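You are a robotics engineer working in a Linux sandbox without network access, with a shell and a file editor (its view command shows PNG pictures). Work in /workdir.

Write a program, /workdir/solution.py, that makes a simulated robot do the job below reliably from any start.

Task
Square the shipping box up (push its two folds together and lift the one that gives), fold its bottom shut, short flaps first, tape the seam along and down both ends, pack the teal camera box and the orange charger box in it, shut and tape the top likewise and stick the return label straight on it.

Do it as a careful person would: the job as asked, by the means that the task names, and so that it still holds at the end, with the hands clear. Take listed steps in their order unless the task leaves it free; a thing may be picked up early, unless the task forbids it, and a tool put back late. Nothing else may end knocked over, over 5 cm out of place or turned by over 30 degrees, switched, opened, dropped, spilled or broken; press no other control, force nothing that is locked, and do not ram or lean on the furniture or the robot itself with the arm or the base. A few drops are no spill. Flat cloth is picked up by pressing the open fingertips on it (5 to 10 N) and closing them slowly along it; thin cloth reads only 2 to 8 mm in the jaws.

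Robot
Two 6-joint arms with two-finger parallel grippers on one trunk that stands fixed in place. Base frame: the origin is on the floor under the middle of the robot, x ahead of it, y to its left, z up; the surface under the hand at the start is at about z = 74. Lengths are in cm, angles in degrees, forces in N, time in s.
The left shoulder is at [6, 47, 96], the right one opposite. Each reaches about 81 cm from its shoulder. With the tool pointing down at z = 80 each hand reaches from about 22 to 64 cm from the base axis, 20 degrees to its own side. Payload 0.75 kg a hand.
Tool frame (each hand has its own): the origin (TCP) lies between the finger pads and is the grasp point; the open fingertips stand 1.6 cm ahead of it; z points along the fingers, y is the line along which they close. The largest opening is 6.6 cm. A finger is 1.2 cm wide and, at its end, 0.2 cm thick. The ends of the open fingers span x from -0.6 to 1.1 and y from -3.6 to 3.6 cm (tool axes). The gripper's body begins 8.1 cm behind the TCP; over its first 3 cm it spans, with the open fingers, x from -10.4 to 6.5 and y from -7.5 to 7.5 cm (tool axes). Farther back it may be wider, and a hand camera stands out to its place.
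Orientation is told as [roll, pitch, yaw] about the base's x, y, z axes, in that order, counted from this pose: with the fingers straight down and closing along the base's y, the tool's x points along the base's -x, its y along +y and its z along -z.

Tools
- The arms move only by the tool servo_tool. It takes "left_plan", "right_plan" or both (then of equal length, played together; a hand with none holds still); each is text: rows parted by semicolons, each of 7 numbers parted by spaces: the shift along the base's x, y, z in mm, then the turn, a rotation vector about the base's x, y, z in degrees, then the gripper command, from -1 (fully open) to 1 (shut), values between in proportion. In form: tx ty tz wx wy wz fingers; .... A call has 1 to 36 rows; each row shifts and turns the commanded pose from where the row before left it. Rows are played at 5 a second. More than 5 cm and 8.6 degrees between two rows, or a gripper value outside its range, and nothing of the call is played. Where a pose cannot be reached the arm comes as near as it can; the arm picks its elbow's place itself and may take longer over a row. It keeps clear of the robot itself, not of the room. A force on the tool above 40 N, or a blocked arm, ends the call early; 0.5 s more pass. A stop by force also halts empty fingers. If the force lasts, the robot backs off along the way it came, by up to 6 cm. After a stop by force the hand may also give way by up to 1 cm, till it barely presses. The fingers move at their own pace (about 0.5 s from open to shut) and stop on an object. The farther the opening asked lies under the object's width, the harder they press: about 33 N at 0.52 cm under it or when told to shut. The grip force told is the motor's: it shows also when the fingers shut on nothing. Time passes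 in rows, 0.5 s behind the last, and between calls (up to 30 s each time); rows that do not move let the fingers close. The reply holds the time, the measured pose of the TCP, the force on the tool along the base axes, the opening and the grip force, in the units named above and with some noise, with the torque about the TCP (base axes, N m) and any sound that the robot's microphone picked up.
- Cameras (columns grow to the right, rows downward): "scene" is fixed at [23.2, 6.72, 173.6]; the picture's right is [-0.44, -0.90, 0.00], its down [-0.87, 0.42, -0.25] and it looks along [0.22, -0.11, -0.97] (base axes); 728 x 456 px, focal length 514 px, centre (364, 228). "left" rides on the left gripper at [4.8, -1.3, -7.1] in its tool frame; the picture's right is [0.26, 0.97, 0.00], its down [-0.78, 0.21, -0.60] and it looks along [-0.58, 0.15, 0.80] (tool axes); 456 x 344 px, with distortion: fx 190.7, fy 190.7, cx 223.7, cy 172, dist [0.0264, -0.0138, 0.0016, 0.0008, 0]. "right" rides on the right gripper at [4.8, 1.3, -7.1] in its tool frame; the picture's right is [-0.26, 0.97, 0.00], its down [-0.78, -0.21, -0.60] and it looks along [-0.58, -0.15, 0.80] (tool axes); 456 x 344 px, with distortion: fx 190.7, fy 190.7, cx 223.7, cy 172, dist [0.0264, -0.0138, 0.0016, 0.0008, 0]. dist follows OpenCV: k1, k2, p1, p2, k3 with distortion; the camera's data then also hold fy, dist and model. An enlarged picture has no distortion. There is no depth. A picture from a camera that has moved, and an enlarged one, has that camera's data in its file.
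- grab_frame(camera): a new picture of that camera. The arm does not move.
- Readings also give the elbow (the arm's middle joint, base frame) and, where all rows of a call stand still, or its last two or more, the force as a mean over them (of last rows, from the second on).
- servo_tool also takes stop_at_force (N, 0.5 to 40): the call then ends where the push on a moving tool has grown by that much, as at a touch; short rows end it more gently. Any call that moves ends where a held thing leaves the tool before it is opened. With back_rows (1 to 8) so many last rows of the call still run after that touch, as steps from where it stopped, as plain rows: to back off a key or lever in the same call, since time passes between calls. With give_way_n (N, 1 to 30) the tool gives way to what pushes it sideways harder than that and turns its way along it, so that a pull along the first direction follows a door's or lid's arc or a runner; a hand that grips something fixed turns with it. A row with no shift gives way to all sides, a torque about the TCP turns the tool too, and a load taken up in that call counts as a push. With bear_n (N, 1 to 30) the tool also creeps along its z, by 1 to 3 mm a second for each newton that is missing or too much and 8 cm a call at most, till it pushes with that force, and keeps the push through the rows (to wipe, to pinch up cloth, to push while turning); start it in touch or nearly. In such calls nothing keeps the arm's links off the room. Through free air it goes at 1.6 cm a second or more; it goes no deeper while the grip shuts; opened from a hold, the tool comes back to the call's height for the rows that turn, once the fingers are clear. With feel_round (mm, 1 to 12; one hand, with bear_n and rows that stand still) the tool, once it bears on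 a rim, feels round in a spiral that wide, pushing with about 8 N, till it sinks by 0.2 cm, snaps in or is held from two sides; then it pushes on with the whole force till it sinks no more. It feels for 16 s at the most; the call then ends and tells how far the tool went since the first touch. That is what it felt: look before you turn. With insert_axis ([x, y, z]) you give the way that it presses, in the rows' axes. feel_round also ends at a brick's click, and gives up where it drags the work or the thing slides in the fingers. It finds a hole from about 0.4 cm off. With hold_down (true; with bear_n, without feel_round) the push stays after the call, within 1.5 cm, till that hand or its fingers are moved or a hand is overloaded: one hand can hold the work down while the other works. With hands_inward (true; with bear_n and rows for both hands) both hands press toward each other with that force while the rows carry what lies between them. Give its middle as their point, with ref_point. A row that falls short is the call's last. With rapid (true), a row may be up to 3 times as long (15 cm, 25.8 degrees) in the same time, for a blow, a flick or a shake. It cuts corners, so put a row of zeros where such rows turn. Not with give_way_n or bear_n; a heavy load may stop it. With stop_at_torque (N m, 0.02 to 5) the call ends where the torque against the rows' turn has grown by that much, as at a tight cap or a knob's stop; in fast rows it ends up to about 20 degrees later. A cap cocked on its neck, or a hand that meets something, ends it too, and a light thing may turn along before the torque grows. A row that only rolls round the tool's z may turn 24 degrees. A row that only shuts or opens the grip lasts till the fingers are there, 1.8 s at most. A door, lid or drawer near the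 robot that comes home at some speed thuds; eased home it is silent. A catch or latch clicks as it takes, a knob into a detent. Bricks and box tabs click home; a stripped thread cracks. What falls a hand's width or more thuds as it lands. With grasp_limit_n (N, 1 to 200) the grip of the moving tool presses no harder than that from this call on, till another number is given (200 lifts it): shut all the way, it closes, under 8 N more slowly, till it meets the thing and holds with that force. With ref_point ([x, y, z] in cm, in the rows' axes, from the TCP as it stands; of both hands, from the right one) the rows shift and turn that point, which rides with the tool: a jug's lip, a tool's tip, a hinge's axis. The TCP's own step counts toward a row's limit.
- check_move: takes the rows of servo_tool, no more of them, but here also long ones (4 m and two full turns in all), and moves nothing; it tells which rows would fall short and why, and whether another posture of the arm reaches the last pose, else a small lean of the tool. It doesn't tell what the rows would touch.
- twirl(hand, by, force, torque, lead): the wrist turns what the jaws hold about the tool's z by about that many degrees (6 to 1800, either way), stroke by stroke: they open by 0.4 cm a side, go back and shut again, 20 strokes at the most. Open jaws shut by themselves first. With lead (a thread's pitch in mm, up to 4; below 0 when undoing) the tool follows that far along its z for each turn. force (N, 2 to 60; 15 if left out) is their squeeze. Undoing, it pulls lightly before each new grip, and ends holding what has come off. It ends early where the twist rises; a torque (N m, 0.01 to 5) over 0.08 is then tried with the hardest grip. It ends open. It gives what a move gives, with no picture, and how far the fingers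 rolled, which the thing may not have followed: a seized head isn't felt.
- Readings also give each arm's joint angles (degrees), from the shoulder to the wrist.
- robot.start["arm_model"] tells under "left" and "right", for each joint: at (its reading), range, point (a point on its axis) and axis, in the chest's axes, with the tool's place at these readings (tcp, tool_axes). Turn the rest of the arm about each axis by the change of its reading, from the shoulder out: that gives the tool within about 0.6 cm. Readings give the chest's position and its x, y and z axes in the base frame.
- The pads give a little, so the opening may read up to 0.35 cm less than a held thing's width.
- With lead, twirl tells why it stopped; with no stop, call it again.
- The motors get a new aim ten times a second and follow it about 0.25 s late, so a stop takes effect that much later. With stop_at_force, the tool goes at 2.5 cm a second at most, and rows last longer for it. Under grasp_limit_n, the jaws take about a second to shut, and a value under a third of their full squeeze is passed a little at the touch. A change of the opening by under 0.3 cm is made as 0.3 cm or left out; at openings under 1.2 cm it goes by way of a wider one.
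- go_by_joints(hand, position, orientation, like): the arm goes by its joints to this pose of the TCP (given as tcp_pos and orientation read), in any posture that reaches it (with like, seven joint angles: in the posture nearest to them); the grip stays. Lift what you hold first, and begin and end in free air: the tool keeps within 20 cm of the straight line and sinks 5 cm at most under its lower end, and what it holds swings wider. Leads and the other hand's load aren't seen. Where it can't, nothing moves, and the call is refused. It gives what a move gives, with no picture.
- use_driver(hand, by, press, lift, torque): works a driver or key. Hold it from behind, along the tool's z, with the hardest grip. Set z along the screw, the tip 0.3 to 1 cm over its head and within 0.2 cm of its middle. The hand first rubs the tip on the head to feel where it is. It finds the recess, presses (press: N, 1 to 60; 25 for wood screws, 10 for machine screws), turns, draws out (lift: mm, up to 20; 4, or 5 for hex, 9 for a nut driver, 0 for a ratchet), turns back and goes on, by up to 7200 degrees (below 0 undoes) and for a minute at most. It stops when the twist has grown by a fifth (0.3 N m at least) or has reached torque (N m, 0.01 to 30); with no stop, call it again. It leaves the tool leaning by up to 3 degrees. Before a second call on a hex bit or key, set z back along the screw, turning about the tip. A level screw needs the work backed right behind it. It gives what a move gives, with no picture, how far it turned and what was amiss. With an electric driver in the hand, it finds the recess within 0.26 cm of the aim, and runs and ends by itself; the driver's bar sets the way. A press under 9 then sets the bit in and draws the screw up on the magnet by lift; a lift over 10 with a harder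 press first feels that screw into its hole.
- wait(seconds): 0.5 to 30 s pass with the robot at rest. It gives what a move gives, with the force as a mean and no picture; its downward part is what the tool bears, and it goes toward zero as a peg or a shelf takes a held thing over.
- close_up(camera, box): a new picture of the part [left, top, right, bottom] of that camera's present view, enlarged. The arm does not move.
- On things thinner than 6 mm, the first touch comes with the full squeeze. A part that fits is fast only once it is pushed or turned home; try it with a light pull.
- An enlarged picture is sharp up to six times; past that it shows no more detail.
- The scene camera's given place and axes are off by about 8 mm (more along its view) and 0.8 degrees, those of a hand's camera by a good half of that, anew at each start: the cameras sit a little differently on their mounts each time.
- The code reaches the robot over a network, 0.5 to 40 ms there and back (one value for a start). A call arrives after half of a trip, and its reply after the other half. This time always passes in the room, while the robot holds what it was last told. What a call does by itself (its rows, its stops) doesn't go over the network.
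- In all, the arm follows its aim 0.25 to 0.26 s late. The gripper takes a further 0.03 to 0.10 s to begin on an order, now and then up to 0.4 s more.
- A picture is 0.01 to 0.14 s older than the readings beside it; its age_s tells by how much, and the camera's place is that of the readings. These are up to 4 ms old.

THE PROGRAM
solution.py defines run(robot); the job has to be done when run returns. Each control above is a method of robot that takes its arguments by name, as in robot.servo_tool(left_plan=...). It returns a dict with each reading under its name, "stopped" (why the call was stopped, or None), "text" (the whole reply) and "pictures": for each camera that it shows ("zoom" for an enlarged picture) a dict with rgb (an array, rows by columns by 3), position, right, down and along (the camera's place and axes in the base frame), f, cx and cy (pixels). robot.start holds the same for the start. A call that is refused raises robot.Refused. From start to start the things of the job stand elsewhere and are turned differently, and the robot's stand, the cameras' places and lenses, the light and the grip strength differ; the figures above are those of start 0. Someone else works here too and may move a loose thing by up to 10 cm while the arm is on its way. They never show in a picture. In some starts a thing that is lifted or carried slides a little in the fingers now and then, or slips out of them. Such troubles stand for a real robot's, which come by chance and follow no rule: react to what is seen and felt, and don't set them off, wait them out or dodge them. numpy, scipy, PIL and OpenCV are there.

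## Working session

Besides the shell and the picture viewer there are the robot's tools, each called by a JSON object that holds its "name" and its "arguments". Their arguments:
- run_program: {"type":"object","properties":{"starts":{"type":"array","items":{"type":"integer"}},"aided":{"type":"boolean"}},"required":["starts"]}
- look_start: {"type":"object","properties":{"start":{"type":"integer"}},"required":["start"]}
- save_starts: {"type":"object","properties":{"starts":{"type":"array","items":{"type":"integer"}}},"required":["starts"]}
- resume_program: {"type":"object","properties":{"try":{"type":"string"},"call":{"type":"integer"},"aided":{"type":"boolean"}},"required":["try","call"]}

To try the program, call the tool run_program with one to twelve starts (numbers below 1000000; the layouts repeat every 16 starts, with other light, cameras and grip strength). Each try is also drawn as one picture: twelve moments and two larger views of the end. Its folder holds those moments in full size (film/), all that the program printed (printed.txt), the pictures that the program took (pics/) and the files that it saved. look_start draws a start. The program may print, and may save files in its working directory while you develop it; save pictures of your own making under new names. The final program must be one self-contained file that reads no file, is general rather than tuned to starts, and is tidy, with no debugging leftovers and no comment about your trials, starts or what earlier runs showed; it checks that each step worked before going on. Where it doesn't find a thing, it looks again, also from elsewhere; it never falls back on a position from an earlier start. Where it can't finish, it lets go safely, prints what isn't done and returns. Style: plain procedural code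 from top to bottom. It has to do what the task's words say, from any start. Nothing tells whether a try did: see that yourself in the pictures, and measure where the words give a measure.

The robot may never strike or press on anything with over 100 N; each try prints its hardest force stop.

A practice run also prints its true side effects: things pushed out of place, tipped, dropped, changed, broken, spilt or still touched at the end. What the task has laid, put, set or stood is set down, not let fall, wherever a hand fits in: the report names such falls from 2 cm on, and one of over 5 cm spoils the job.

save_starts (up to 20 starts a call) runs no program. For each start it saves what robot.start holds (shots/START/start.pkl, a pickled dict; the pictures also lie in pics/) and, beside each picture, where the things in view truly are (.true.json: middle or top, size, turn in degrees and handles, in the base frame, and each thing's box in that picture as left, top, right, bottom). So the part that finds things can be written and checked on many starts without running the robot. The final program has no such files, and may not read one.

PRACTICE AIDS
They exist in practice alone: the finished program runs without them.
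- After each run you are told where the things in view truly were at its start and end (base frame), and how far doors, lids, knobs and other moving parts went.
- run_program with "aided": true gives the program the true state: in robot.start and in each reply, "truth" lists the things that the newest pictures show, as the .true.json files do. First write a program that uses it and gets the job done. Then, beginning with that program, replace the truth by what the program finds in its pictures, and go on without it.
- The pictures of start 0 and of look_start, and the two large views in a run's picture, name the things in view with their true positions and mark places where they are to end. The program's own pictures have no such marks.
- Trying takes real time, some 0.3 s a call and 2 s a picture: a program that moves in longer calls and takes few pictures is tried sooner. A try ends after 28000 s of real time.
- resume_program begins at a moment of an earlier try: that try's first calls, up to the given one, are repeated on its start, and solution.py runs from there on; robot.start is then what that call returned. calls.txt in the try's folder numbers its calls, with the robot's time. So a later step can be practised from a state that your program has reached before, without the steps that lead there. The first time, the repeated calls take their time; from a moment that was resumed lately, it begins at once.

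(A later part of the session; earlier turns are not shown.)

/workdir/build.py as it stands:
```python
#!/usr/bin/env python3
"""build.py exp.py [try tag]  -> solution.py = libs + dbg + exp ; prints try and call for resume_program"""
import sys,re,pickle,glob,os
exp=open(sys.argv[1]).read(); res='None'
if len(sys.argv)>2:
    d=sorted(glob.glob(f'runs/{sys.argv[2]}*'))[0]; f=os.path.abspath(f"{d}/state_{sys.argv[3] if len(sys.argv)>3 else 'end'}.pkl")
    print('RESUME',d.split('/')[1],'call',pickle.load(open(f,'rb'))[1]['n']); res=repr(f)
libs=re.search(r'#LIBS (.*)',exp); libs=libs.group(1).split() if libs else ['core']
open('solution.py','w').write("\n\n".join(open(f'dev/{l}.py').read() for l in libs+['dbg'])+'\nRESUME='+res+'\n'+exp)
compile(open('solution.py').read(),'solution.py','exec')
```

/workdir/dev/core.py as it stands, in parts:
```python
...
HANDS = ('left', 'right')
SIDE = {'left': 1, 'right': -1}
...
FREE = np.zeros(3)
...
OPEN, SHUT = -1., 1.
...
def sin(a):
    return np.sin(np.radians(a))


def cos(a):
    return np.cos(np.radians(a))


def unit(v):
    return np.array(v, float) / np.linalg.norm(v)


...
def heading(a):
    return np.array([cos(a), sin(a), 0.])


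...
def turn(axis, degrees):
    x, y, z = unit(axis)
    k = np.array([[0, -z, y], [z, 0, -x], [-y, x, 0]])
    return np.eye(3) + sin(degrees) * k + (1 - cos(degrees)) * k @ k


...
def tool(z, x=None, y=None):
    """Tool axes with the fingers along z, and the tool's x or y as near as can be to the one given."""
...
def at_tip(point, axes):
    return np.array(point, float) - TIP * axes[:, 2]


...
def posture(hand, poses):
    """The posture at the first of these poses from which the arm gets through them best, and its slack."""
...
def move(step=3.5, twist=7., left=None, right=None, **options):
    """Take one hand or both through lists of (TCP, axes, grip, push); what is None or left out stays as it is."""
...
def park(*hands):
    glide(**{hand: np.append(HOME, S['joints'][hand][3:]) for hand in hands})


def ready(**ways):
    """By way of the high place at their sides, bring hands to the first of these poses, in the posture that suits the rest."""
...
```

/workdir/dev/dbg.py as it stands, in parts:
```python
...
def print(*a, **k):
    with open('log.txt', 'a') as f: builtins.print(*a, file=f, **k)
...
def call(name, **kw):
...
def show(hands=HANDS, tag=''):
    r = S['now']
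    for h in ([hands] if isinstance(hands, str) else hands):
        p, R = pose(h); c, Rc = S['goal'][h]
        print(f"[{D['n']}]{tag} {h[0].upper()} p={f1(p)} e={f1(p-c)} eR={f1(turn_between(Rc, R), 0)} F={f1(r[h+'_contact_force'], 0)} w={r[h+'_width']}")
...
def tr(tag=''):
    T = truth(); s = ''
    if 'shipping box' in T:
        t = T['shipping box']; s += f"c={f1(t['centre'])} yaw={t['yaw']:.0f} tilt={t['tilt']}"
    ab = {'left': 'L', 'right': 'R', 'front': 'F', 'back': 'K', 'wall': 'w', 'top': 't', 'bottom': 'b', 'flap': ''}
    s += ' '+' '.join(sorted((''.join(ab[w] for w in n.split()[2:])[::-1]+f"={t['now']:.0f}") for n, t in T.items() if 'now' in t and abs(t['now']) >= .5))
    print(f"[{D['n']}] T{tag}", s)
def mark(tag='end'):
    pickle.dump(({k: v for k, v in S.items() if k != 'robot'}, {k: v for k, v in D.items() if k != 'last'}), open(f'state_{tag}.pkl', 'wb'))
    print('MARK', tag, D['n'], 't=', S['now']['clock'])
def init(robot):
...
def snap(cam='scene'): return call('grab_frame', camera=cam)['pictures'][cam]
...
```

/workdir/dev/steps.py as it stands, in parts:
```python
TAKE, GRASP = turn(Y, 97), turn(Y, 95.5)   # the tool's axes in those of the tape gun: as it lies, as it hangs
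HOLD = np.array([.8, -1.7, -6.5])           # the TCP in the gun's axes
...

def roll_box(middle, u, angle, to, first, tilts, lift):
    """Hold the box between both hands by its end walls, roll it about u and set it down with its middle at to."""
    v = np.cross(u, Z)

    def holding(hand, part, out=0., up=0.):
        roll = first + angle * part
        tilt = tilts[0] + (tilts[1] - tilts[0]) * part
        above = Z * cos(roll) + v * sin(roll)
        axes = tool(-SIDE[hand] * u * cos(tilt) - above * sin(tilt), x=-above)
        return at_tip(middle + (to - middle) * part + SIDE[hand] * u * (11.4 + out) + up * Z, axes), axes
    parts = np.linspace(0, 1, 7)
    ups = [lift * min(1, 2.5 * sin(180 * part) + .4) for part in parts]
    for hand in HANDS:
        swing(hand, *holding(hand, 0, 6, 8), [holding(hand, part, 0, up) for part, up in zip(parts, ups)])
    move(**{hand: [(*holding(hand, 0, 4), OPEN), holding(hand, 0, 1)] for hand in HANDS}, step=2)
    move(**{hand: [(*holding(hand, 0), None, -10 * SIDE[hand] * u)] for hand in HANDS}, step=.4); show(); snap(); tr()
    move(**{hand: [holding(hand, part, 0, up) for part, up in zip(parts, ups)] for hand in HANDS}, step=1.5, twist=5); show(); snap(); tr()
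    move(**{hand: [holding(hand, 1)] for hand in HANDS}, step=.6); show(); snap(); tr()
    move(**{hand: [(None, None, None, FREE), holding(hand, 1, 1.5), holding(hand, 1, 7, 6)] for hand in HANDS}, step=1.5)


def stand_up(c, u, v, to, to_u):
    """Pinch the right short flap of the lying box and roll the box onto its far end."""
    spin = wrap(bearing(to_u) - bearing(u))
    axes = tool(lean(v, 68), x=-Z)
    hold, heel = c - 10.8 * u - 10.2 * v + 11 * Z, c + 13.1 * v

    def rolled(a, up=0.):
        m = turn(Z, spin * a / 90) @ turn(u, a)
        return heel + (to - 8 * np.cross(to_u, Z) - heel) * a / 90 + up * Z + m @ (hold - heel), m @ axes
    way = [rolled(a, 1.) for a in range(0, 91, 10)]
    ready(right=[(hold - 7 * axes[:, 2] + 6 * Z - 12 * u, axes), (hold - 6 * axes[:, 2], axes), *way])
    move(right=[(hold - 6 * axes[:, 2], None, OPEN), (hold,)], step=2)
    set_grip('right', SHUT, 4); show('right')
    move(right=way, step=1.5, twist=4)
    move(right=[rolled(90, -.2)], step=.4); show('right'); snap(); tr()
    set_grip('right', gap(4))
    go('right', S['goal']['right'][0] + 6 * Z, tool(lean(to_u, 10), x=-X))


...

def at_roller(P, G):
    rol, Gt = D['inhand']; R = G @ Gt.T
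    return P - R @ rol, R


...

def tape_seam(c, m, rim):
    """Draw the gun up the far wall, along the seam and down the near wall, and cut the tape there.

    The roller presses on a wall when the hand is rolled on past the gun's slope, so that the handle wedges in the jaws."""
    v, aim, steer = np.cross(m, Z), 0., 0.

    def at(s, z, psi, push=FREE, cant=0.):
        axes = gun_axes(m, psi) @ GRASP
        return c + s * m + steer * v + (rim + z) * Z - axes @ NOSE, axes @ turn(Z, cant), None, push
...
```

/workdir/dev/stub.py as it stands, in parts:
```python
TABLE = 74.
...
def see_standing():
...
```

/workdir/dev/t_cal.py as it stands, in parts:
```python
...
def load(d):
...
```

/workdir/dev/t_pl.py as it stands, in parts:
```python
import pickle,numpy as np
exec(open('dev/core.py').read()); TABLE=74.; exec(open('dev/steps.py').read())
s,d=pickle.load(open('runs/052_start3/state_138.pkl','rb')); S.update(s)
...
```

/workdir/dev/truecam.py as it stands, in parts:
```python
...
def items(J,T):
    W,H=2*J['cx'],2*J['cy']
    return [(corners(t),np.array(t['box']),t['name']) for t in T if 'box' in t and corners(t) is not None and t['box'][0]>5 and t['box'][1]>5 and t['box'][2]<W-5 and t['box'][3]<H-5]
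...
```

```bash
cd /workdir && ./l 087 150 | grep -v -e '\] [LR] p='
```

```text
== 087_start3
MARK beside 198 t= 359.2
[200] 0N 0 read -14.1 -0.2 -3.5 true -14.6 -0.1 14.4 Tz=0.09 psi=79 phi=-95.8 pry=-0 w=2.18 41.9 -19.6 90.7 
[202] 0N 0 read -13.0 -0.1 -4.0 true -13.6 0.4 13.9 Tz=0.11 psi=78 phi=-94.8 pry=0 w=2.18 41.9 -19.6 90.7 
[204] 4N 0 read -12.0 0.0 -4.0 true -12.7 0.6 13.8 Tz=-0.47 psi=79 phi=-94.6 pry=1 w=2.19 41.9 -19.6 90.7 
[206] 4N 3 read -11.8 -0.0 -4.0 true -12.6 0.6 13.8 Tz=-0.57 psi=80 phi=-94.6 pry=3 w=2.24 41.9 -19.6 90.7 
[208] 4N 7 read -11.9 -0.0 -3.9 true -12.6 0.6 13.7 Tz=-0.60 psi=80 phi=-94.7 pry=7 w=2.32 41.9 -19.6 90.7 
[210] 4N 10 read -11.9 -0.0 -3.9 true -12.6 1.0 13.8 Tz=-0.67 psi=80 phi=-93.5 pry=10 w=2.41 41.9 -19.6 90.7 
[212] 4N 14 read -12.0 0.0 -3.8 true -12.6 1.0 13.8 Tz=-0.78 psi=80 phi=-93.6 pry=13 w=2.49 41.9 -19.6 90.7 
[214] 4N 17 read -11.9 -0.0 -3.8 true -12.7 0.7 13.7 Tz=-0.84 psi=80 phi=-94.4 pry=15 w=2.58 41.9 -19.6 90.7 rip
[216] 4N 20 read -11.7 0.0 -4.3 true -12.6 0.8 13.2 Tz=-0.95 psi=79 phi=-94.3 pry=18 w=2.67 41.9 -19.6 90.7 
[218] 4N 21 read -11.7 -0.1 -3.2 true -12.7 0.9 14.2 Tz=-0.84 psi=80 phi=-93.7 pry=19 w=2.72 41.9 -19.7 90.7 
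[220] 4N 22 read -11.5 -0.0 -1.4 true -12.6 0.9 16.0 Tz=-0.90 psi=81 phi=-94.0 pry=19 w=2.74 41.9 -19.7 90.7 rip
[222] 4N 23 read -11.5 -0.1 0.0 true -12.6 0.9 17.4 Tz=-0.94 psi=81 phi=-93.9 pry=20 w=2.76 41.9 -19.7 90.7 rip
[224] 3N 0 read -11.7 0.3 0.4 true -12.6 1.7 17.4 Tz=-0.04 psi=79 phi=-92.8 pry=1 w=2.18 41.9 -19.7 90.7 
[226] 0N 0 read -7.9 -0.1 3.6 true -8.8 1.4 20.6 Tz=0.18 psi=78 phi=-92.7 pry=0 w=2.18 41.9 -19.6 90.7 
[228] 7N 0 read -8.0 0.0 2.6 true -8.6 1.4 19.7 Tz=0.05 psi=78 phi=-93.1 pry=-0 w=2.18 41.9 -19.6 90.7 rip
[230] 8N 0 read -6.1 -0.1 2.5 true -7.1 0.9 19.6 Tz=-0.30 psi=76 phi=-93.8 pry=1 w=2.18 41.9 -19.6 90.7 rip
MARK aside 231 t= 392.4
[233] 8N 0 read -2.6 -0.0 2.4 true -3.6 0.5 19.6 Tz=-0.38 psi=70 phi=-95.2 pry=0 w=2.18 41.9 -19.4 90.7 rip, rip
[235] 8N 0 read 1.6 -0.1 2.4 true 0.4 0.4 19.7 Tz=-0.43 psi=62 phi=-95.4 pry=1 w=2.19 41.9 -19.2 90.6 rip, rip
[237] 8N 0 read 5.7 -0.2 2.3 true 4.4 0.6 19.7 Tz=-0.43 psi=51 phi=-94.7 pry=1 w=2.21 41.9 -19.1 90.6 rip, rip
[239] 8N 0 read 9.6 -0.0 2.0 true 8.0 0.7 19.6 Tz=-0.51 psi=38 phi=-94.8 pry=2 w=2.21 41.9 -19.1 90.6 rip, rip
MARK top 239 t= 406.8
[241] 7N 0 read 10.2 -0.0 2.1 true 8.8 0.8 19.6 Tz=-0.34 psi=39 phi=-94.7 pry=1 w=2.22 41.9 -19.1 90.6 
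[243] 7N 0 read 10.7 -0.1 2.1 true 9.2 0.9 19.7 Tz=-0.39 psi=38 phi=-94.0 pry=2 w=2.22 41.9 -19.1 90.6 
[245] 7N 0 read 11.3 -0.0 2.1 true 9.8 1.0 19.6 Tz=-0.42 psi=38 phi=-94.1 pry=2 w=2.22 41.9 -19.1 90.6 rip
[247] 7N 0 read 11.9 0.1 2.1 true 10.5 1.0 19.6 Tz=-0.38 psi=38 phi=-94.1 pry=2 w=2.22 41.9 -19.1 90.6 
[249] 7N 0 read 12.5 0.0 2.1 true 11.0 1.0 19.6 Tz=-0.36 psi=38 phi=-94.3 pry=2 w=2.22 41.9 -19.1 90.6 
[251] 7N 0 read 16.2 -0.3 -0.7 true 15.2 0.6 16.2 Tz=0.31 psi=50 phi=-94.3 pry=-6 w=2.28 41.9 -19.1 90.6 
[253] 0N 0 read 14.7 0.6 -1.8 true 13.5 1.6 15.3 Tz=0.36 psi=42 phi=-94.0 pry=-6 w=2.28 41.9 -19.1 90.5 
[255] 4N 0 read 14.0 0.0 -2.4 true 12.7 0.9 14.6 Tz=0.52 psi=43 phi=-94.6 pry=-8 w=2.35 41.9 -19.1 90.5 
[257] 4N -3 read 14.0 -0.1 -2.6 true 12.7 0.9 14.4 Tz=0.68 psi=43 phi=-94.5 pry=-11 w=2.43 41.9 -19.1 90.5 
[259] 4N -7 read 14.1 -0.1 -2.6 true 12.6 1.3 14.4 Tz=0.80 psi=43 phi=-93.4 pry=-14 w=2.52 41.9 -19.1 90.5 
[261] 4N -10 read 14.1 0.0 -2.5 true 12.7 1.4 14.4 Tz=0.94 psi=43 phi=-93.5 pry=-16 w=2.60 41.9 -19.1 90.5 
[263] 4N -14 read 14.0 0.0 -2.4 true 12.7 1.6 14.4 Tz=0.85 psi=43 phi=-92.8 pry=-19 w=2.69 41.9 -19.1 90.5 
[265] 4N -17 read 13.8 0.2 -2.1 true 12.6 1.9 14.5 Tz=1.15 psi=42 phi=-92.5 pry=-21 w=2.79 41.9 -19.1 90.5 
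[267] 4N -21 read 13.7 0.1 -2.0 true 12.7 1.8 14.5 Tz=1.34 psi=42 phi=-92.6 pry=-22 w=2.87 42.0 -19.0 90.5 rip
[269] 4N -24 read 13.1 0.2 -2.7 true 12.1 1.9 13.7 Tz=1.27 psi=39 phi=-93.0 pry=-23 w=2.88 42.9 -18.9 90.5 rip
[271] 4N -25 read 13.0 0.1 -4.1 true 11.9 1.9 12.5 Tz=1.30 psi=38 phi=-92.8 pry=-22 w=2.89 43.0 -18.9 90.5 
MARK down 271 t= 429.8
[273] 4N -24 read 12.7 0.1 -4.0 true 11.7 1.8 12.3 Tz=1.12 psi=43 phi=-93.0 pry=-23 w=2.90 43.1 -18.9 90.5 
[275] 4N -24 read 12.5 -0.0 -4.0 true 11.7 1.8 12.5 Tz=1.02 psi=47 phi=-92.5 pry=-23 w=2.90 43.1 -18.9 90.5 
[276] >> heard: snap
[277] 4N -24 read 12.5 0.1 -3.9 true 11.8 1.8 12.4 Tz=1.02 psi=52 phi=-93.0 pry=-23 w=2.90 43.2 -18.8 90.5 snap
MARK taped 278 t= 438.9
[282] gun phi=-97 pry=-0 h=1.0 0.3 -0.5 roller=65.9 -45.4 76.7 w=2.19 F=1 0 5
[287] T c=43.2 -19.2 87.1 yaw=-4 tilt=90 bF=90 bK=90 bL=95 bR=92 tF=1 wK=89 wL=91 wR=91
(array([ 43.55, -11.05,  74.  ]), array([-1.  ,  0.07, -0.  ]), array([ 0.07,  1.  , -0.  ]))
MARK done 287 t= 461.8
```

```bash
cd /workdir && ls runs/087_start3/*_z*png; ./m 087 2 0.9 'p*_z*'
```

```text
runs/087_start3/p288_zs.png
runs/087_start3/p294_zr.png
```

View /workdir/pics/m.png

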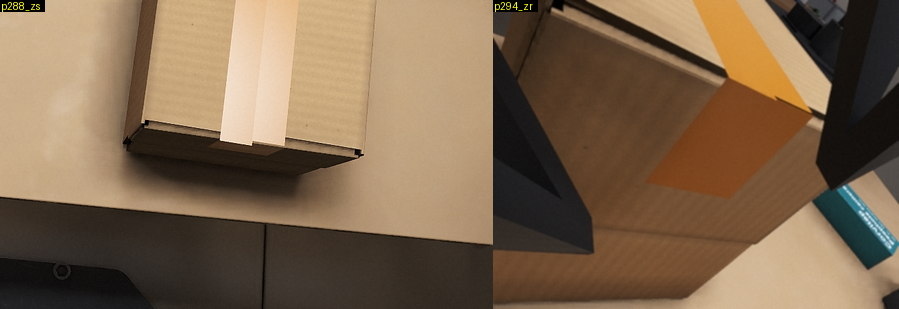

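```bash
cd /workdir && sed -i 's/turn(Y, 97), turn(Y, 95.5)/turn(Y, 97), turn(Y, 94)/' dev/steps.py && python3 - <<'E'
s=open('dev/steps.py').read()
a=s.index('def roll_box'); b=s.index('def stand_up')
s=s[:a]+s[b:]
a=s.index('def at_roller'); b=s.index('def tape_seam')
s=s[:a]+s[b:]
s+='''

def turn_over(c, u, to):
    """Hold the box between both hands by its long walls and roll it half round, its open end swinging toward the robot."""
    v = np.cross(u, Z)
    corners = np.array([side * 11.2 * u + z * Z for side in (1, -1) for z in (-11.5, 6.8)])

    def holding(hand, a, out=0., up=0.):
        m, tilt = turn(v, a), np.interp(a, (0, 180), (15, -28))
        axes = tool(m @ (-SIDE[hand] * v * cos(tilt) - Z * sin(tilt)), x=m @ Z)
        return at_tip(c + (to - c) * a / 180 + (up - (corners @ m[2]).min()) * Z + SIDE[hand] * (8.2 + out) * v, axes), axes
    ways = {hand: [holding(hand, a, 0, 1.5) for a in range(0, 181, 10)] for hand in HANDS}
    for hand in HANDS: print(hand, posture(hand, [holding(hand, 0, 5, 8)] + ways[hand]))
    ready(**{hand: [holding(hand, 0, 5, 8), *way] for hand, way in ways.items()})
    move(**{hand: [(*holding(hand, 0, 4), OPEN), holding(hand, 0, 1)] for hand in HANDS}, step=2)
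    move(**{hand: [holding(hand, 0), (None, None, None, -9 * SIDE[hand] * v)] for hand in HANDS}, step=.4); show(); snap(); tr()
    for part in (slice(0, 5), slice(5, 10), slice(10, 15), slice(15, 19)):
        move(**{hand: way[part] for hand, way in ways.items()}, step=1.2, twist=5); show(); snap(); tr()
    move(**{hand: [holding(hand, 180, 0, -.3)] for hand in HANDS}, step=.4); show(); snap(); tr()
    move(**{hand: [(None, None, None, FREE), holding(hand, 180, 1.5), holding(hand, 180, 5, 3), holding(hand, 180, 7, 14)] for hand in HANDS}, step=1.2)
'''
open('dev/steps.py','w').write(s)
E
cat > dev/e37.py <<'E'
#LIBS core stub steps
def exp(robot):
    init(robot)
    c, u, v = see_standing()
    turn_over(c, u, np.array([42,-8,TABLE])); park(*HANDS); print(see_standing()); mark('over')
E
python3 build.py dev/e37.py 087 done && python3 dry.py 3; python3 -c "
exec(open('dev/core.py').read()); u=heading(175); v=np.cross(u,Z); print(turn(v,90)@-Z)"
```

```text
RESUME 087_start3 call 287
left (array([  31.38,   35.5 ,   91.07,  -87.45,  -60.87, -123.84]), np.float64(19.27300714960966))
right (array([   3.71,   16.84,  125.97,  -91.61,  -72.26, -141.27]), np.float64(21.987363265029174))
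(array([ 42., -11.,  74.]), array([-0.99,  0.1 ,  0.  ]), array([0.1 , 0.99, 0.  ]))
MARK over 309 t= 41.40000000000004

dry t= 41
[-9.96194698e-01  8.71557427e-02 -1.11022302e-16]
```

{"name": "resume_program", "arguments": {"try": "087_start3", "call": 287, "aided": true}}

```text
start 3: the program ran to its end; ended at 499 s after 20 calls; force stops 1, the hardest at 40 N; side effects: parcel is still touched; parcel back is still touched; picture: runs/088_start3/film.png
truly, at the start (base frame, cm): shipping box middle [41.5, 0.0, 74.2], turned -70.0 degrees; teal camera box middle [47.2, 26.9, 76.1], turned -158.0 degrees; shipping box inside top [37.3, -1.5, 82.3], turned -70.0 degrees; orange charger box middle [33.0, 24.6, 75.7], turned 14.0 degrees; return label middle [61.4, 30.5, 81.5], turned -112.0 degrees; shipping box left bottom flap middle [32.3, -0.1, 74.8], turned to 0.0 degrees (shut 90.0, open 0.0); shipping box front bottom flap middle [32.9, -3.1, 74.2], turned to 0.0 degrees (shut 90.0, open 0.0); shipping box left wall middle [40.5, 2.8, 74.8], turned to 2.0 degrees (shut 90.0, open 0.0); shipping box back bottom flap middle [38.3, -18.2, 75.1], turned to 0.0 degrees (shut 90.0, open 0.0); shipping box back wall middle [46.9, -15.1, 75.1], turned to 178.0 degrees (shut 90.0, open 0.0); shipping box left top flap middle [48.7, 5.8, 74.8], turned to 0.0 degrees (shut 90.0, open 0.0); shipping box front top flap middle [50.1, 3.0, 74.2], turned to 0.0 degrees (shut 90.0, open 0.0); shipping box back top flap middle [55.5, -12.0, 75.1], turned to 0.0 degrees (shut 90.0, open 0.0); label feeder middle [63.8, 29.5, 77.7], turned -112.0 degrees
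truly, at the end (base frame, cm): shipping box middle [45.2, -16.3, 79.2], turned 176.0 degrees; teal camera box middle [47.1, 27.0, 76.1], turned -159.0 degrees; shipping box inside top [45.8, -8.1, 74.8], turned 176.0 degrees; orange charger box middle [33.0, 24.6, 75.7], turned 14.0 degrees; return label middle [61.4, 30.5, 81.5], turned -112.0 degrees; shipping box front top flap middle [45.2, -16.2, 88.4], turned to 1.3 degrees (shut 90.0, open 0.0); shipping box back top flap middle [46.7, -0.1, 88.4], turned to 1.5 degrees (shut 90.0, open 0.0); shipping box back wall middle [46.7, 0.0, 79.2], turned to 88.8 degrees (shut 90.0, open 0.0); shipping box front bottom flap middle [45.5, -12.2, 74.2], turned to 90.3 degrees (shut 90.0, open 0.0); shipping box back bottom flap middle [46.5, -4.1, 74.2], turned to 90.4 degrees (shut 90.0, open 0.0); shipping box right top flap middle [34.8, -7.4, 88.0], turned to 0.0 degrees (shut 90.0, open 0.0); shipping box right wall middle [34.8, -7.3, 79.2], turned to 91.2 degrees (shut 90.0, open 0.0); shipping box right bottom flap middle [38.9, -7.7, 74.6], turned to 90.9 degrees (shut 90.0, open 0.0); shipping box left bottom flap middle [53.1, -8.6, 74.7], turned to 92.1 degrees (shut 90.0, open 0.0); shipping box left top flap middle [57.1, -8.9, 88.0], turned to 0.0 degrees (shut 90.0, open 0.0); shipping box left wall middle [57.1, -8.9, 79.2], turned to 91.2 degrees (shut 90.0, open 0.0)
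truly, parts that move: shipping box left bottom flap turns from 90 (shut) to 0 (open) degrees: 0 at the start, 0 to 95.1 on the way, 92.1 at the end; shipping box front bottom flap turns from 90 (shut) to 0 (open) degrees: 0 at the start, 0 to 90.7 on the way, 90.3 at the end; shipping box left wall turns from 90 (shut) to 0 (open) degrees: 2 at the start, 2 to 91.3 on the way, 91.2 at the end; shipping box back bottom flap turns from 90 (shut) to 0 (open) degrees: 0 at the start, 0 to 90.5 on the way, 90.4 at the end; shipping box back wall turns from 90 (shut) to 0 (open) degrees: 178 at the start, 88.7 to 178 on the way, 88.8 at the end; shipping box left top flap turns from 90 (shut) to 0 (open) degrees: 0 at the start, 0 to 0 on the way, 0 at the end; shipping box front top flap turns from 90 (shut) to 0 (open) degrees: 0 at the start, 0 to 8.2 on the way, 1.3 at the end; shipping box back top flap turns from 90 (shut) to 0 (open) degrees: 0 at the start, 0 to 5 on the way, 1.5 at the end
```

```bash
cd /workdir && ./l 088 150; ./m 088 3 0.6 'p*_s*'
```

```text
== 088_start3
[288] T c=43.2 -19.2 87.1 yaw=-4 tilt=90 bF=90 bK=90 bL=95 bR=92 tF=1 wK=89 wL=91
left (array([  31.09,   35.93,   90.23,  -86.63,  -59.48, -123.45]), np.float64(19.50670912512993))
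right (array([   3.17,   20.26,  119.77,  -94.41,  -73.99, -138.46]), np.float64(21.950022699062885))
[297] L p=44.9 -0.7 86.6 e=0.7 0.6 0.7 eR=-1 -1 1 F=-9 17 3 w=6.58
[297] R p=43.2 -21.3 86.5 e=0.3 -0.5 0.6 eR=1 -0 -1 F=-4 -12 2 w=6.57
[298] T c=43.7 -19.1 87.1 yaw=-5 tilt=90 bF=90 bK=90 bL=95 bR=92 tF=1 tK=1 wK=89 wL=91
[299] L p=44.2 -0.2 91.4 e=0.2 0.4 -0.2 eR=-0 -0 1 F=9 1 -6 w=6.59
[299] R p=42.8 -20.7 92.0 e=0.2 -0.6 0.4 eR=0 -0 -1 F=-0 -8 3 w=6.56
[300] T c=44.1 -18.7 92.9 yaw=-6 tilt=94 bF=90 bK=90 bL=95 tF=1 tK=1 wK=89 wL=91
[301] L p=43.6 0.5 87.7 e=0.3 0.2 1.0 eR=-0 -1 1 F=2 6 3 w=6.59
[301] R p=42.1 -19.7 87.2 e=0.2 -0.4 0.5 eR=-0 -0 -1 F=2 -8 2 w=6.56
[302] T c=44.3 -17.8 87.2 yaw=-136 tilt=91 bF=90 bK=90 bL=94 tF=1 tK=1 wK=89 wL=91 wR=91
[303] L p=43.4 1.7 88.6 e=0.7 0.7 0.3 eR=0 1 2 F=1 9 -6 w=6.6
[303] R p=40.9 -18.3 88.1 e=-0.4 0.1 -0.2 eR=-1 0 0 F=-5 -8 -10 w=6.6
[304] T c=43.0 -16.5 86.6 yaw=177 tilt=89 bF=90 bK=90 bL=93 bR=91 tF=1 tK=1 wK=89 wL=91 wR=91
[305] L p=43.5 1.9 85.0 e=0.9 0.3 2.0 eR=-1 -1 1 F=-9 16 11 w=6.6
[305] R p=41.9 -18.0 84.9 e=0.6 -0.5 1.9 eR=1 -0 -1 F=-15 -19 19 w=6.6
[306] T c=45.0 -16.3 79.2 yaw=176 tilt=90 bF=90 bK=90 bL=92 bR=91 tF=1 tK=2 wK=89 wL=91 wR=91
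[307] >> stopped in row 4 (right hand): the force on the tool passed its limit at 40 N (the readings are from after the stop); the commanded pose is n
[307] L p=43.8 2.0 84.9 e=0.0 0.0 0.0 eR=0 0 0 F=1 -0 -1 w=6.58
[307] R p=42.1 -18.2 84.7 e=0.0 0.0 0.0 eR=0 0 0 F=4 0 -2 w=6.57
ABORT
```

View /workdir/pics/m.png

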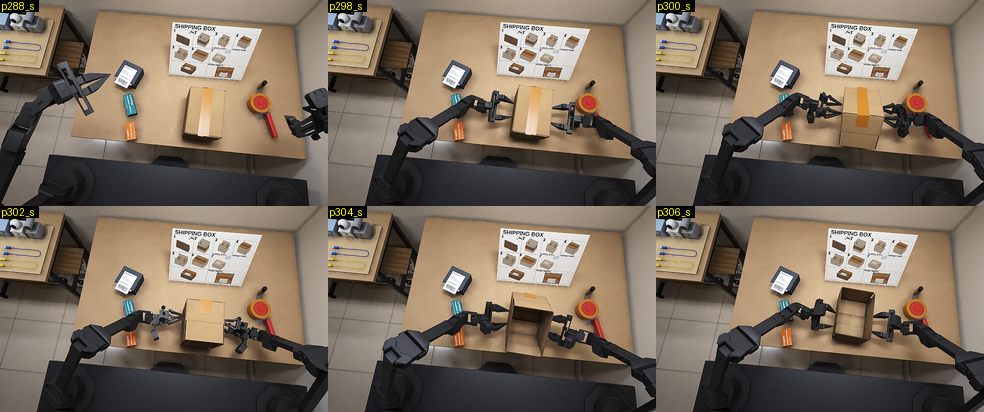

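```bash
cd /workdir && cat > dev/t_roll.py <<'E'
import json,sys,glob,numpy as np
from scipy.spatial.transform import Rotation as Rot
for f in sorted(glob.glob(f'runs/{sys.argv[1]}*/p*_s.json')):
    j=json.load(open(f)); T={t['name']:np.array(t.get('centre',t.get('top'))) for t in j['truth']}
    n=j['now']; tips=[np.array(n[h+'_tcp_pos'])+1.6*(Rot.from_euler('xyz',n[h+'_orientation'],degrees=True).as_matrix()@[0,0,-1]) for h in('left','right')]
    F=T.get('shipping box'); out=''
    for k in('front top flap','back top flap','back wall'):
        if 'shipping box '+k in T: out+=f" {k}={T['shipping box '+k]}"
    d=T['shipping box front top flap']-F
    print(f[-11:],'F',F,'roll',round(np.degrees(np.arctan2(-d[0],-d[2]))),'tips',np.round(tips,1).tolist(),out)
E
python3 dev/t_roll.py 088; ./crop 088 330,160,620,360 2 2 304 306
```

```text
p288_s.json F [ 43.2 -19.2  87.1] roll 0 tips [[43.5, 23.9, 127.0], [41.3, -37.6, 111.9]]  front top flap=[ 43.2 -19.2  78. ] back wall=[43.9 -2.9 87.1]
p298_s.json F [ 43.7 -19.1  87.1] roll 0 tips [[45.5, -2.0, 86.4], [46.3, -21.3, 87.2]]  front top flap=[ 43.7 -19.1  78. ] back top flap=[44.6 -2.9 78. ] back wall=[44.6 -2.8 87.1]
p300_s.json F [ 44.1 -18.7  92.9] roll 41 tips [[44.7, -1.6, 91.5], [45.9, -20.7, 93.2]]  front top flap=[ 38.1 -18.9  86. ] back top flap=[38.5 -2.7 85. ] back wall=[44.5 -2.4 91.9]
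p302_s.json F [ 44.3 -17.8  87.2] roll 91 tips [[44.4, -0.8, 87.8], [45.7, -20.2, 87.8]]  front top flap=[ 35.2 -17.7  87.3] back top flap=[35.4 -1.4 87.4] back wall=[44.5 -1.4 87.3]
p304_s.json F [ 43.  -16.5  86.6] roll 141 tips [[44.3, 0.6, 88.2], [44.4, -18.6, 88.5]]  front top flap=[ 37.3 -16.2  93.7] back top flap=[38.3  0.  94.1] back wall=[44.  -0.1 87. ]
p306_s.json F [ 45.  -16.3  79.2] roll -180 tips [[44.0, 0.7, 84.5], [44.8, -17.7, 85.2]]  front top flap=[ 45.  -16.2  88.4] back top flap=[46.5 -0.1 88.4] back wall=[46.5  0.  79.2]
```

View /workdir/pics/m.png

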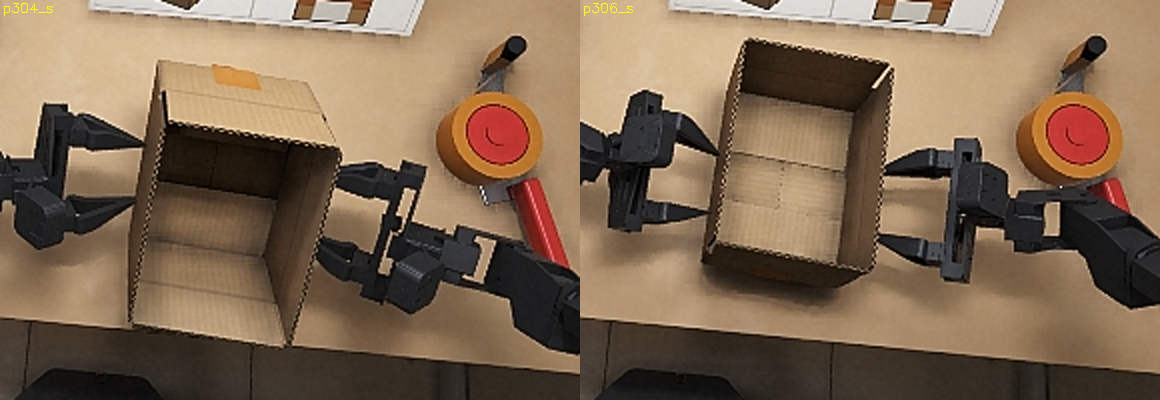

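```bash
cd /workdir && cat > dev/e38.py <<'E'
#LIBS core stub steps
def exp(robot):
    init(robot)
    c=np.array([43.55,-11.05,74]); u=unit([-1,.07,0]); to=np.array([42,-8,TABLE]); v=np.cross(u,Z)
    corners = np.array([side * 11.2 * u + z * Z for side in (1, -1) for z in (-11.5, 6.8)])
    def holding(hand, a, out=0., up=0.):
        m, tilt = turn(v, a), np.interp(a, (0, 180), (15, -28))
        axes = tool(m @ (-SIDE[hand] * v * cos(tilt) - Z * sin(tilt)), x=m @ Z)
        return at_tip(c + (to - c) * a / 180 + (up - (corners @ m[2]).min()) * Z + SIDE[hand] * (8.2 + out) * v, axes), axes
    for a in range(145,181,5):
        move(**{h:[holding(h,a,0,1.5)] for h in HANDS},step=1.2,twist=5); show(); snap()
E
python3 build.py dev/e38.py 088 303 && python3 dry.py 3
```

```text
RESUME 088_start3 call 303

dry t= 7
```

{"name": "resume_program", "arguments": {"try": "088_start3", "call": 303, "aided": true}}

```text
start 3: the program ran to its end; ended at 503 s after 16 calls; force stops 0; side effects: parcel is still touched; parcel back is still touched; picture: runs/089_start3/film.png
truly, at the start (base frame, cm): shipping box middle [41.5, 0.0, 74.2], turned -70.0 degrees; teal camera box middle [47.2, 26.9, 76.1], turned -158.0 degrees; shipping box inside top [37.3, -1.5, 82.3], turned -70.0 degrees; orange charger box middle [33.0, 24.6, 75.7], turned 14.0 degrees; return label middle [61.4, 30.5, 81.5], turned -112.0 degrees; shipping box left bottom flap middle [32.3, -0.1, 74.8], turned to 0.0 degrees (shut 90.0, open 0.0); shipping box front bottom flap middle [32.9, -3.1, 74.2], turned to 0.0 degrees (shut 90.0, open 0.0); shipping box left wall middle [40.5, 2.8, 74.8], turned to 2.0 degrees (shut 90.0, open 0.0); shipping box back bottom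 flap middle [38.3, -18.2, 75.1], turned to 0.0 degrees (shut 90.0, open 0.0); shipping box back wall middle [46.9, -15.1, 75.1], turned to 178.0 degrees (shut 90.0, open 0.0); shipping box left top flap middle [48.7, 5.8, 74.8], turned to 0.0 degrees (shut 90.0, open 0.0); shipping box front top flap middle [50.1, 3.0, 74.2], turned to 0.0 degrees (shut 90.0, open 0.0); shipping box back top flap middle [55.5, -12.0, 75.1], turned to 0.0 degrees (shut 90.0, open 0.0); label feeder middle [63.8, 29.5, 77.7], turned -112.0 degrees
truly, at the end (base frame, cm): shipping box middle [41.5, -16.1, 79.2], turned 176.0 degrees; teal camera box middle [47.1, 27.0, 76.1], turned -159.0 degrees; shipping box inside top [42.2, -8.0, 74.8], turned 176.0 degrees; orange charger box middle [33.0, 24.6, 75.7], turned 14.0 degrees; return label middle [61.4, 30.5, 81.5], turned -112.0 degrees; shipping box back top flap middle [43.1, 0.1, 88.4], turned to 1.5 degrees (shut 90.0, open 0.0); shipping box front top flap middle [41.5, -16.0, 88.4], turned to 0.9 degrees (shut 90.0, open 0.0); shipping box back wall middle [43.1, 0.2, 79.2], turned to 88.8 degrees (shut 90.0, open 0.0); shipping box front bottom flap middle [41.8, -12.1, 74.2], turned to 90.3 degrees (shut 90.0, open 0.0); shipping box back bottom flap middle [42.8, -3.9, 74.2], turned to 90.3 degrees (shut 90.0, open 0.0); shipping box left top flap middle [53.5, -8.8, 88.0], turned to 0.0 degrees (shut 90.0, open 0.0); shipping box right top flap middle [31.2, -7.1, 88.0], turned to -0.0 degrees (shut 90.0, open 0.0); shipping box left wall middle [53.5, -8.8, 79.2], turned to 91.2 degrees (shut 90.0, open 0.0); shipping box left bottom flap middle [49.4, -8.4, 74.7], turned to 91.9 degrees (shut 90.0, open 0.0); shipping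 box right wall middle [31.2, -7.1, 79.2], turned to 91.2 degrees (shut 90.0, open 0.0); shipping box right bottom flap middle [35.2, -7.5, 74.6], turned to 90.6 degrees (shut 90.0, open 0.0)
truly, parts that move: shipping box left bottom flap turns from 90 (shut) to 0 (open) degrees: 0 at the start, 0 to 95.1 on the way, 91.9 at the end; shipping box front bottom flap turns from 90 (shut) to 0 (open) degrees: 0 at the start, 0 to 90.4 on the way, 90.3 at the end; shipping box left wall turns from 90 (shut) to 0 (open) degrees: 2 at the start, 2 to 91.2 on the way, 91.2 at the end; shipping box back bottom flap turns from 90 (shut) to 0 (open) degrees: 0 at the start, 0 to 90.5 on the way, 90.3 at the end; shipping box back wall turns from 90 (shut) to 0 (open) degrees: 178 at the start, 88.8 to 178 on the way, 88.8 at the end; shipping box left top flap turns from 90 (shut) to 0 (open) degrees: 0 at the start, 0 to 0 on the way, 0 at the end; shipping box front top flap turns from 90 (shut) to 0 (open) degrees: 0 at the start, 0 to 0.9 on the way, 0.9 at the end; shipping box back top flap turns from 90 (shut) to 0 (open) degrees: 0 at the start, 0 to 1.8 on the way, 1.5 at the end
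```

```bash
cd /workdir && ./l 089 150; python3 dev/t_roll.py 089 | cut -c1-90
```

```text
== 089_start3
[304] L p=43.5 1.7 88.4 e=0.8 0.6 0.4 eR=0 0 1 F=2 8 -6 w=6.6
[304] R p=41.0 -18.3 87.8 e=-0.3 -0.1 -0.1 eR=-1 -0 0 F=-4 -9 -12 w=6.6
[306] L p=43.1 1.7 87.7 e=0.5 0.5 0.3 eR=1 -1 1 F=-2 10 -5 w=6.58
[306] R p=41.3 -18.3 87.9 e=-0.0 -0.1 0.4 eR=-1 -1 0 F=-3 -9 -6 w=6.58
[308] L p=43.1 1.7 87.6 e=0.4 0.4 0.7 eR=0 -1 0 F=-6 14 3 w=6.59
[308] R p=41.4 -18.3 87.4 e=0.1 -0.2 0.5 eR=-1 -1 -0 F=-6 -9 0 w=6.57
[310] L p=43.1 1.8 87.0 e=0.4 0.4 0.6 eR=1 -1 0 F=-9 15 4 w=6.58
[310] R p=41.3 -18.2 86.9 e=0.0 -0.2 0.6 eR=-1 -1 0 F=-9 -11 5 w=6.57
[312] L p=43.0 1.7 86.2 e=0.4 0.3 0.6 eR=1 -1 0 F=-8 14 2 w=6.58
[312] R p=41.4 -18.2 86.1 e=0.1 -0.3 0.5 eR=-1 -1 -0 F=-8 -11 4 w=6.57
[314] L p=43.2 1.9 85.7 e=0.6 0.4 0.9 eR=0 -1 0 F=-9 16 5 w=6.58
[314] R p=41.5 -18.0 85.6 e=0.3 -0.2 0.8 eR=-0 -1 -0 F=-8 -12 8 w=6.56
[316] L p=43.4 1.9 85.3 e=0.8 0.4 1.3 eR=-0 -1 0 F=-8 15 8 w=6.57
[316] R p=41.7 -18.1 85.3 e=0.4 -0.4 1.3 eR=0 -1 -1 F=-10 -16 13 w=6.59
[318] L p=43.5 1.9 85.0 e=0.9 0.3 1.9 eR=-1 -1 1 F=-9 18 12 w=6.6
[318] R p=41.8 -18.1 84.9 e=0.5 -0.5 1.9 eR=1 -0 -1 F=-16 -20 21 w=6.6
p305_s.json F [ 43.  -16.5  86.1] roll 146 tips [[44.3, 0.5, 88.0], [44.4, -18.6, 88.2]]  
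p307_s.json F [ 41.2 -16.4  80.3] roll -175 tips [[43.9, 0.5, 87.3], [44.6, -18.5, 88.3]] 
p309_s.json F [ 41.9 -16.3  80. ] roll -176 tips [[43.8, 0.5, 87.2], [44.7, -18.4, 87.8]] 
p311_s.json F [ 41.8 -16.3  79.8] roll -177 tips [[43.8, 0.6, 86.5], [44.5, -18.2, 87.2]] 
p313_s.json F [ 41.6 -16.3  79.3] roll -180 tips [[43.7, 0.5, 85.7], [44.5, -18.1, 86.3]] 
p315_s.json F [ 41.5 -16.1  79.2] roll -180 tips [[43.8, 0.7, 85.1], [44.6, -17.9, 85.9]] 
p317_s.json F [ 41.5 -16.1  79.2] roll -180 tips [[44.0, 0.7, 84.8], [44.7, -17.8, 85.6]] 
p319_s.json F [ 41.5 -16.1  79.2] roll -180 tips [[44.0, 0.7, 84.5], [44.7, -17.7, 85.2]] 
```

```bash
cd /workdir && python3 - <<'E'
s=open('dev/e38.py').read()
s=s.replace("    for a in range(145,181,5):","    for k in range(3): call('wait',seconds=2); snap()\n    for a in (142,144,146,148,150,152,155,160,170):")
open('dev/e38.py','w').write(s)
E
python3 build.py dev/e38.py 088 303 && python3 dry.py 3
```

```text
RESUME 088_start3 call 303

dry t= 13
```

{"name": "resume_program", "arguments": {"try": "088_start3", "call": 303, "aided": true}}

```text
start 3: the program ran to its end; ended at 511 s after 24 calls; force stops 0; side effects: parcel is still touched; parcel back is still touched; parcel back top is still touched; parcel front top is still touched; picture: runs/090_start3/film.png
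truly, at the start (base frame, cm): shipping box middle [41.5, 0.0, 74.2], turned -70.0 degrees; teal camera box middle [47.2, 26.9, 76.1], turned -158.0 degrees; shipping box inside top [37.3, -1.5, 82.3], turned -70.0 degrees; orange charger box middle [33.0, 24.6, 75.7], turned 14.0 degrees; return label middle [61.4, 30.5, 81.5], turned -112.0 degrees; shipping box left bottom flap middle [32.3, -0.1, 74.8], turned to 0.0 degrees (shut 90.0, open 0.0); shipping box front bottom flap middle [32.9, -3.1, 74.2], turned to 0.0 degrees (shut 90.0, open 0.0); shipping box left wall middle [40.5, 2.8, 74.8], turned to 2.0 degrees (shut 90.0, open 0.0); shipping box back bottom flap middle [38.3, -18.2, 75.1], turned to 0.0 degrees (shut 90.0, open 0.0); shipping box back wall middle [46.9, -15.1, 75.1], turned to 178.0 degrees (shut 90.0, open 0.0); shipping box left top flap middle [48.7, 5.8, 74.8], turned to 0.0 degrees (shut 90.0, open 0.0); shipping box front top flap middle [50.1, 3.0, 74.2], turned to 0.0 degrees (shut 90.0, open 0.0); shipping box back top flap middle [55.5, -12.0, 75.1], turned to 0.0 degrees (shut 90.0, open 0.0); label feeder middle [63.8, 29.5, 77.7], turned -112.0 degrees
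truly, at the end (base frame, cm): shipping box middle [41.3, -16.1, 79.2], turned 176.0 degrees; teal camera box middle [47.1, 27.0, 76.1], turned -159.0 degrees; shipping box inside top [41.9, -8.0, 74.8], turned 176.0 degrees; orange charger box middle [33.0, 24.6, 75.7], turned 14.0 degrees; return label middle [61.4, 30.5, 81.5], turned -112.0 degrees; shipping box back top flap middle [42.9, 0.1, 88.4], turned to 1.5 degrees (shut 90.0, open 0.0); shipping box front top flap middle [41.3, -16.1, 88.4], turned to 1.0 degrees (shut 90.0, open 0.0); shipping box back wall middle [42.9, 0.2, 79.2], turned to 88.8 degrees (shut 90.0, open 0.0); shipping box back bottom flap middle [42.6, -3.9, 74.2], turned to 90.3 degrees (shut 90.0, open 0.0); shipping box front bottom flap middle [41.6, -12.1, 74.2], turned to 90.3 degrees (shut 90.0, open 0.0); shipping box left top flap middle [53.3, -8.8, 88.0], turned to 0.0 degrees (shut 90.0, open 0.0); shipping box right top flap middle [31.0, -7.2, 88.0], turned to -0.0 degrees (shut 90.0, open 0.0); shipping box left wall middle [53.3, -8.8, 79.2], turned to 91.2 degrees (shut 90.0, open 0.0); shipping box left bottom flap middle [49.2, -8.4, 74.6], turned to 91.1 degrees (shut 90.0, open 0.0); shipping box right wall middle [31.0, -7.1, 79.2], turned to 91.2 degrees (shut 90.0, open 0.0); shipping box right bottom flap middle [35.0, -7.5, 74.6], turned to 90.0 degrees (shut 90.0, open 0.0)
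truly, parts that move: shipping box left bottom flap turns from 90 (shut) to 0 (open) degrees: 0 at the start, 0 to 92.5 on the way, 91.1 at the end; shipping box front bottom flap turns from 90 (shut) to 0 (open) degrees: 0 at the start, 0 to 90.3 on the way, 90.3 at the end; shipping box left wall turns from 90 (shut) to 0 (open) degrees: 2 at the start, 2 to 91.2 on the way, 91.2 at the end; shipping box back bottom flap turns from 90 (shut) to 0 (open) degrees: 0 at the start, 0 to 90.4 on the way, 90.3 at the end; shipping box back wall turns from 90 (shut) to 0 (open) degrees: 178 at the start, 88.8 to 178 on the way, 88.8 at the end; shipping box left top flap turns from 90 (shut) to 0 (open) degrees: 0 at the start, 0 to 0.1 on the way, 0 at the end; shipping box front top flap turns from 90 (shut) to 0 (open) degrees: 0 at the start, 0 to 1 on the way, 1 at the end; shipping box back top flap turns from 90 (shut) to 0 (open) degrees: 0 at the start, 0 to 1.5 on the way, 1.5 at the end
```

```bash
cd /workdir && ./l 090 150 | head -12; python3 dev/t_roll.py 090 | cut -c1-90; cat runs/090*/calls.txt | tail -26 | cut -c1-100 | head -14
```

```text
== 090_start3
[310] L p=43.6 1.7 88.8 e=0.9 0.6 0.6 eR=0 0 1 F=-0 8 -4 w=6.6
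[310] R p=41.1 -18.4 88.2 e=-0.3 -0.0 0.0 eR=-1 -0 0 F=-3 -7 -8 w=6.6
[312] L p=43.6 1.7 88.6 e=0.9 0.6 0.6 eR=0 -0 1 F=1 10 -6 w=6.6
[312] R p=41.1 -18.3 88.0 e=-0.3 -0.1 -0.0 eR=-1 -0 0 F=-3 -8 -10 w=6.6
[314] L p=43.3 1.7 88.3 e=0.6 0.5 0.5 eR=0 -1 1 F=-2 10 -5 w=6.6
[314] R p=41.3 -18.4 88.1 e=-0.0 -0.1 0.2 eR=-1 -0 -0 F=-3 -8 -9 w=6.57
[316] L p=43.2 1.6 88.1 e=0.6 0.5 0.5 eR=1 -1 1 F=-2 9 -5 w=6.58
[316] R p=41.3 -18.3 88.0 e=0.0 -0.1 0.3 eR=-1 -1 0 F=-3 -8 -7 w=6.58
[318] L p=43.1 1.6 88.0 e=0.5 0.4 0.5 eR=1 -1 0 F=-2 9 -3 w=6.59
[318] R p=41.3 -18.4 87.7 e=0.0 -0.2 0.2 eR=-1 -0 -0 F=-1 -8 -9 w=6.57
[320] L p=43.1 1.6 87.9 e=0.5 0.3 0.6 eR=1 -1 0 F=-6 12 0 w=6.59
p305_s.json F [ 43.1 -16.5  86.7] roll 141 tips [[44.4, 0.6, 88.4], [44.4, -18.6, 88.6]]  
p307_s.json F [ 43.1 -16.5  86.7] roll 141 tips [[44.4, 0.6, 88.5], [44.5, -18.6, 88.7]]  
p309_s.json F [ 43.2 -16.5  86.8] roll 141 tips [[44.4, 0.6, 88.5], [44.5, -18.6, 88.8]]  
p311_s.json F [ 43.2 -16.5  86.6] roll 143 tips [[44.4, 0.5, 88.5], [44.5, -18.7, 88.6]]  
p313_s.json F [ 43.1 -16.5  86.4] roll 144 tips [[44.4, 0.5, 88.3], [44.5, -18.6, 88.4]]  
p315_s.json F [ 43.1 -16.4  85.3] roll 146 tips [[44.1, 0.5, 88.0], [44.7, -18.6, 88.5]]  
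p317_s.json F [ 41.6 -16.4  80.2] roll -174 tips [[44.0, 0.5, 87.8], [44.7, -18.6, 88.4]] 
p319_s.json F [ 41.4 -16.4  80.1] roll -176 tips [[43.9, 0.4, 87.6], [44.7, -18.6, 88.1]] 
p321_s.json F [ 41.6 -16.3  80. ] roll -176 tips [[43.9, 0.4, 87.5], [44.6, -18.5, 87.9]] 
p323_s.json F [ 41.6 -16.4  80. ] roll -176 tips [[43.8, 0.4, 87.2], [44.7, -18.5, 87.7]] 
p325_s.json F [ 41.5 -16.3  79.7] roll -177 tips [[43.8, 0.5, 86.4], [44.6, -18.2, 87.1]] 
p327_s.json F [ 41.3 -16.1  79.2] roll -180 tips [[43.7, 0.7, 85.1], [44.6, -17.8, 85.9]] 
302 491.2 s grab_frame
303 494.9 s servo_tool
304 497.4 s wait
305 497.4 s grab_frame
306 500.0 s wait
307 500.0 s grab_frame
308 502.6 s wait
309 502.6 s grab_frame
310 503.5 s servo_tool
311 503.5 s grab_frame
312 504.3 s servo_tool
313 504.3 s grab_frame
314 505.1 s servo_tool
315 505.1 s grab_frame
```

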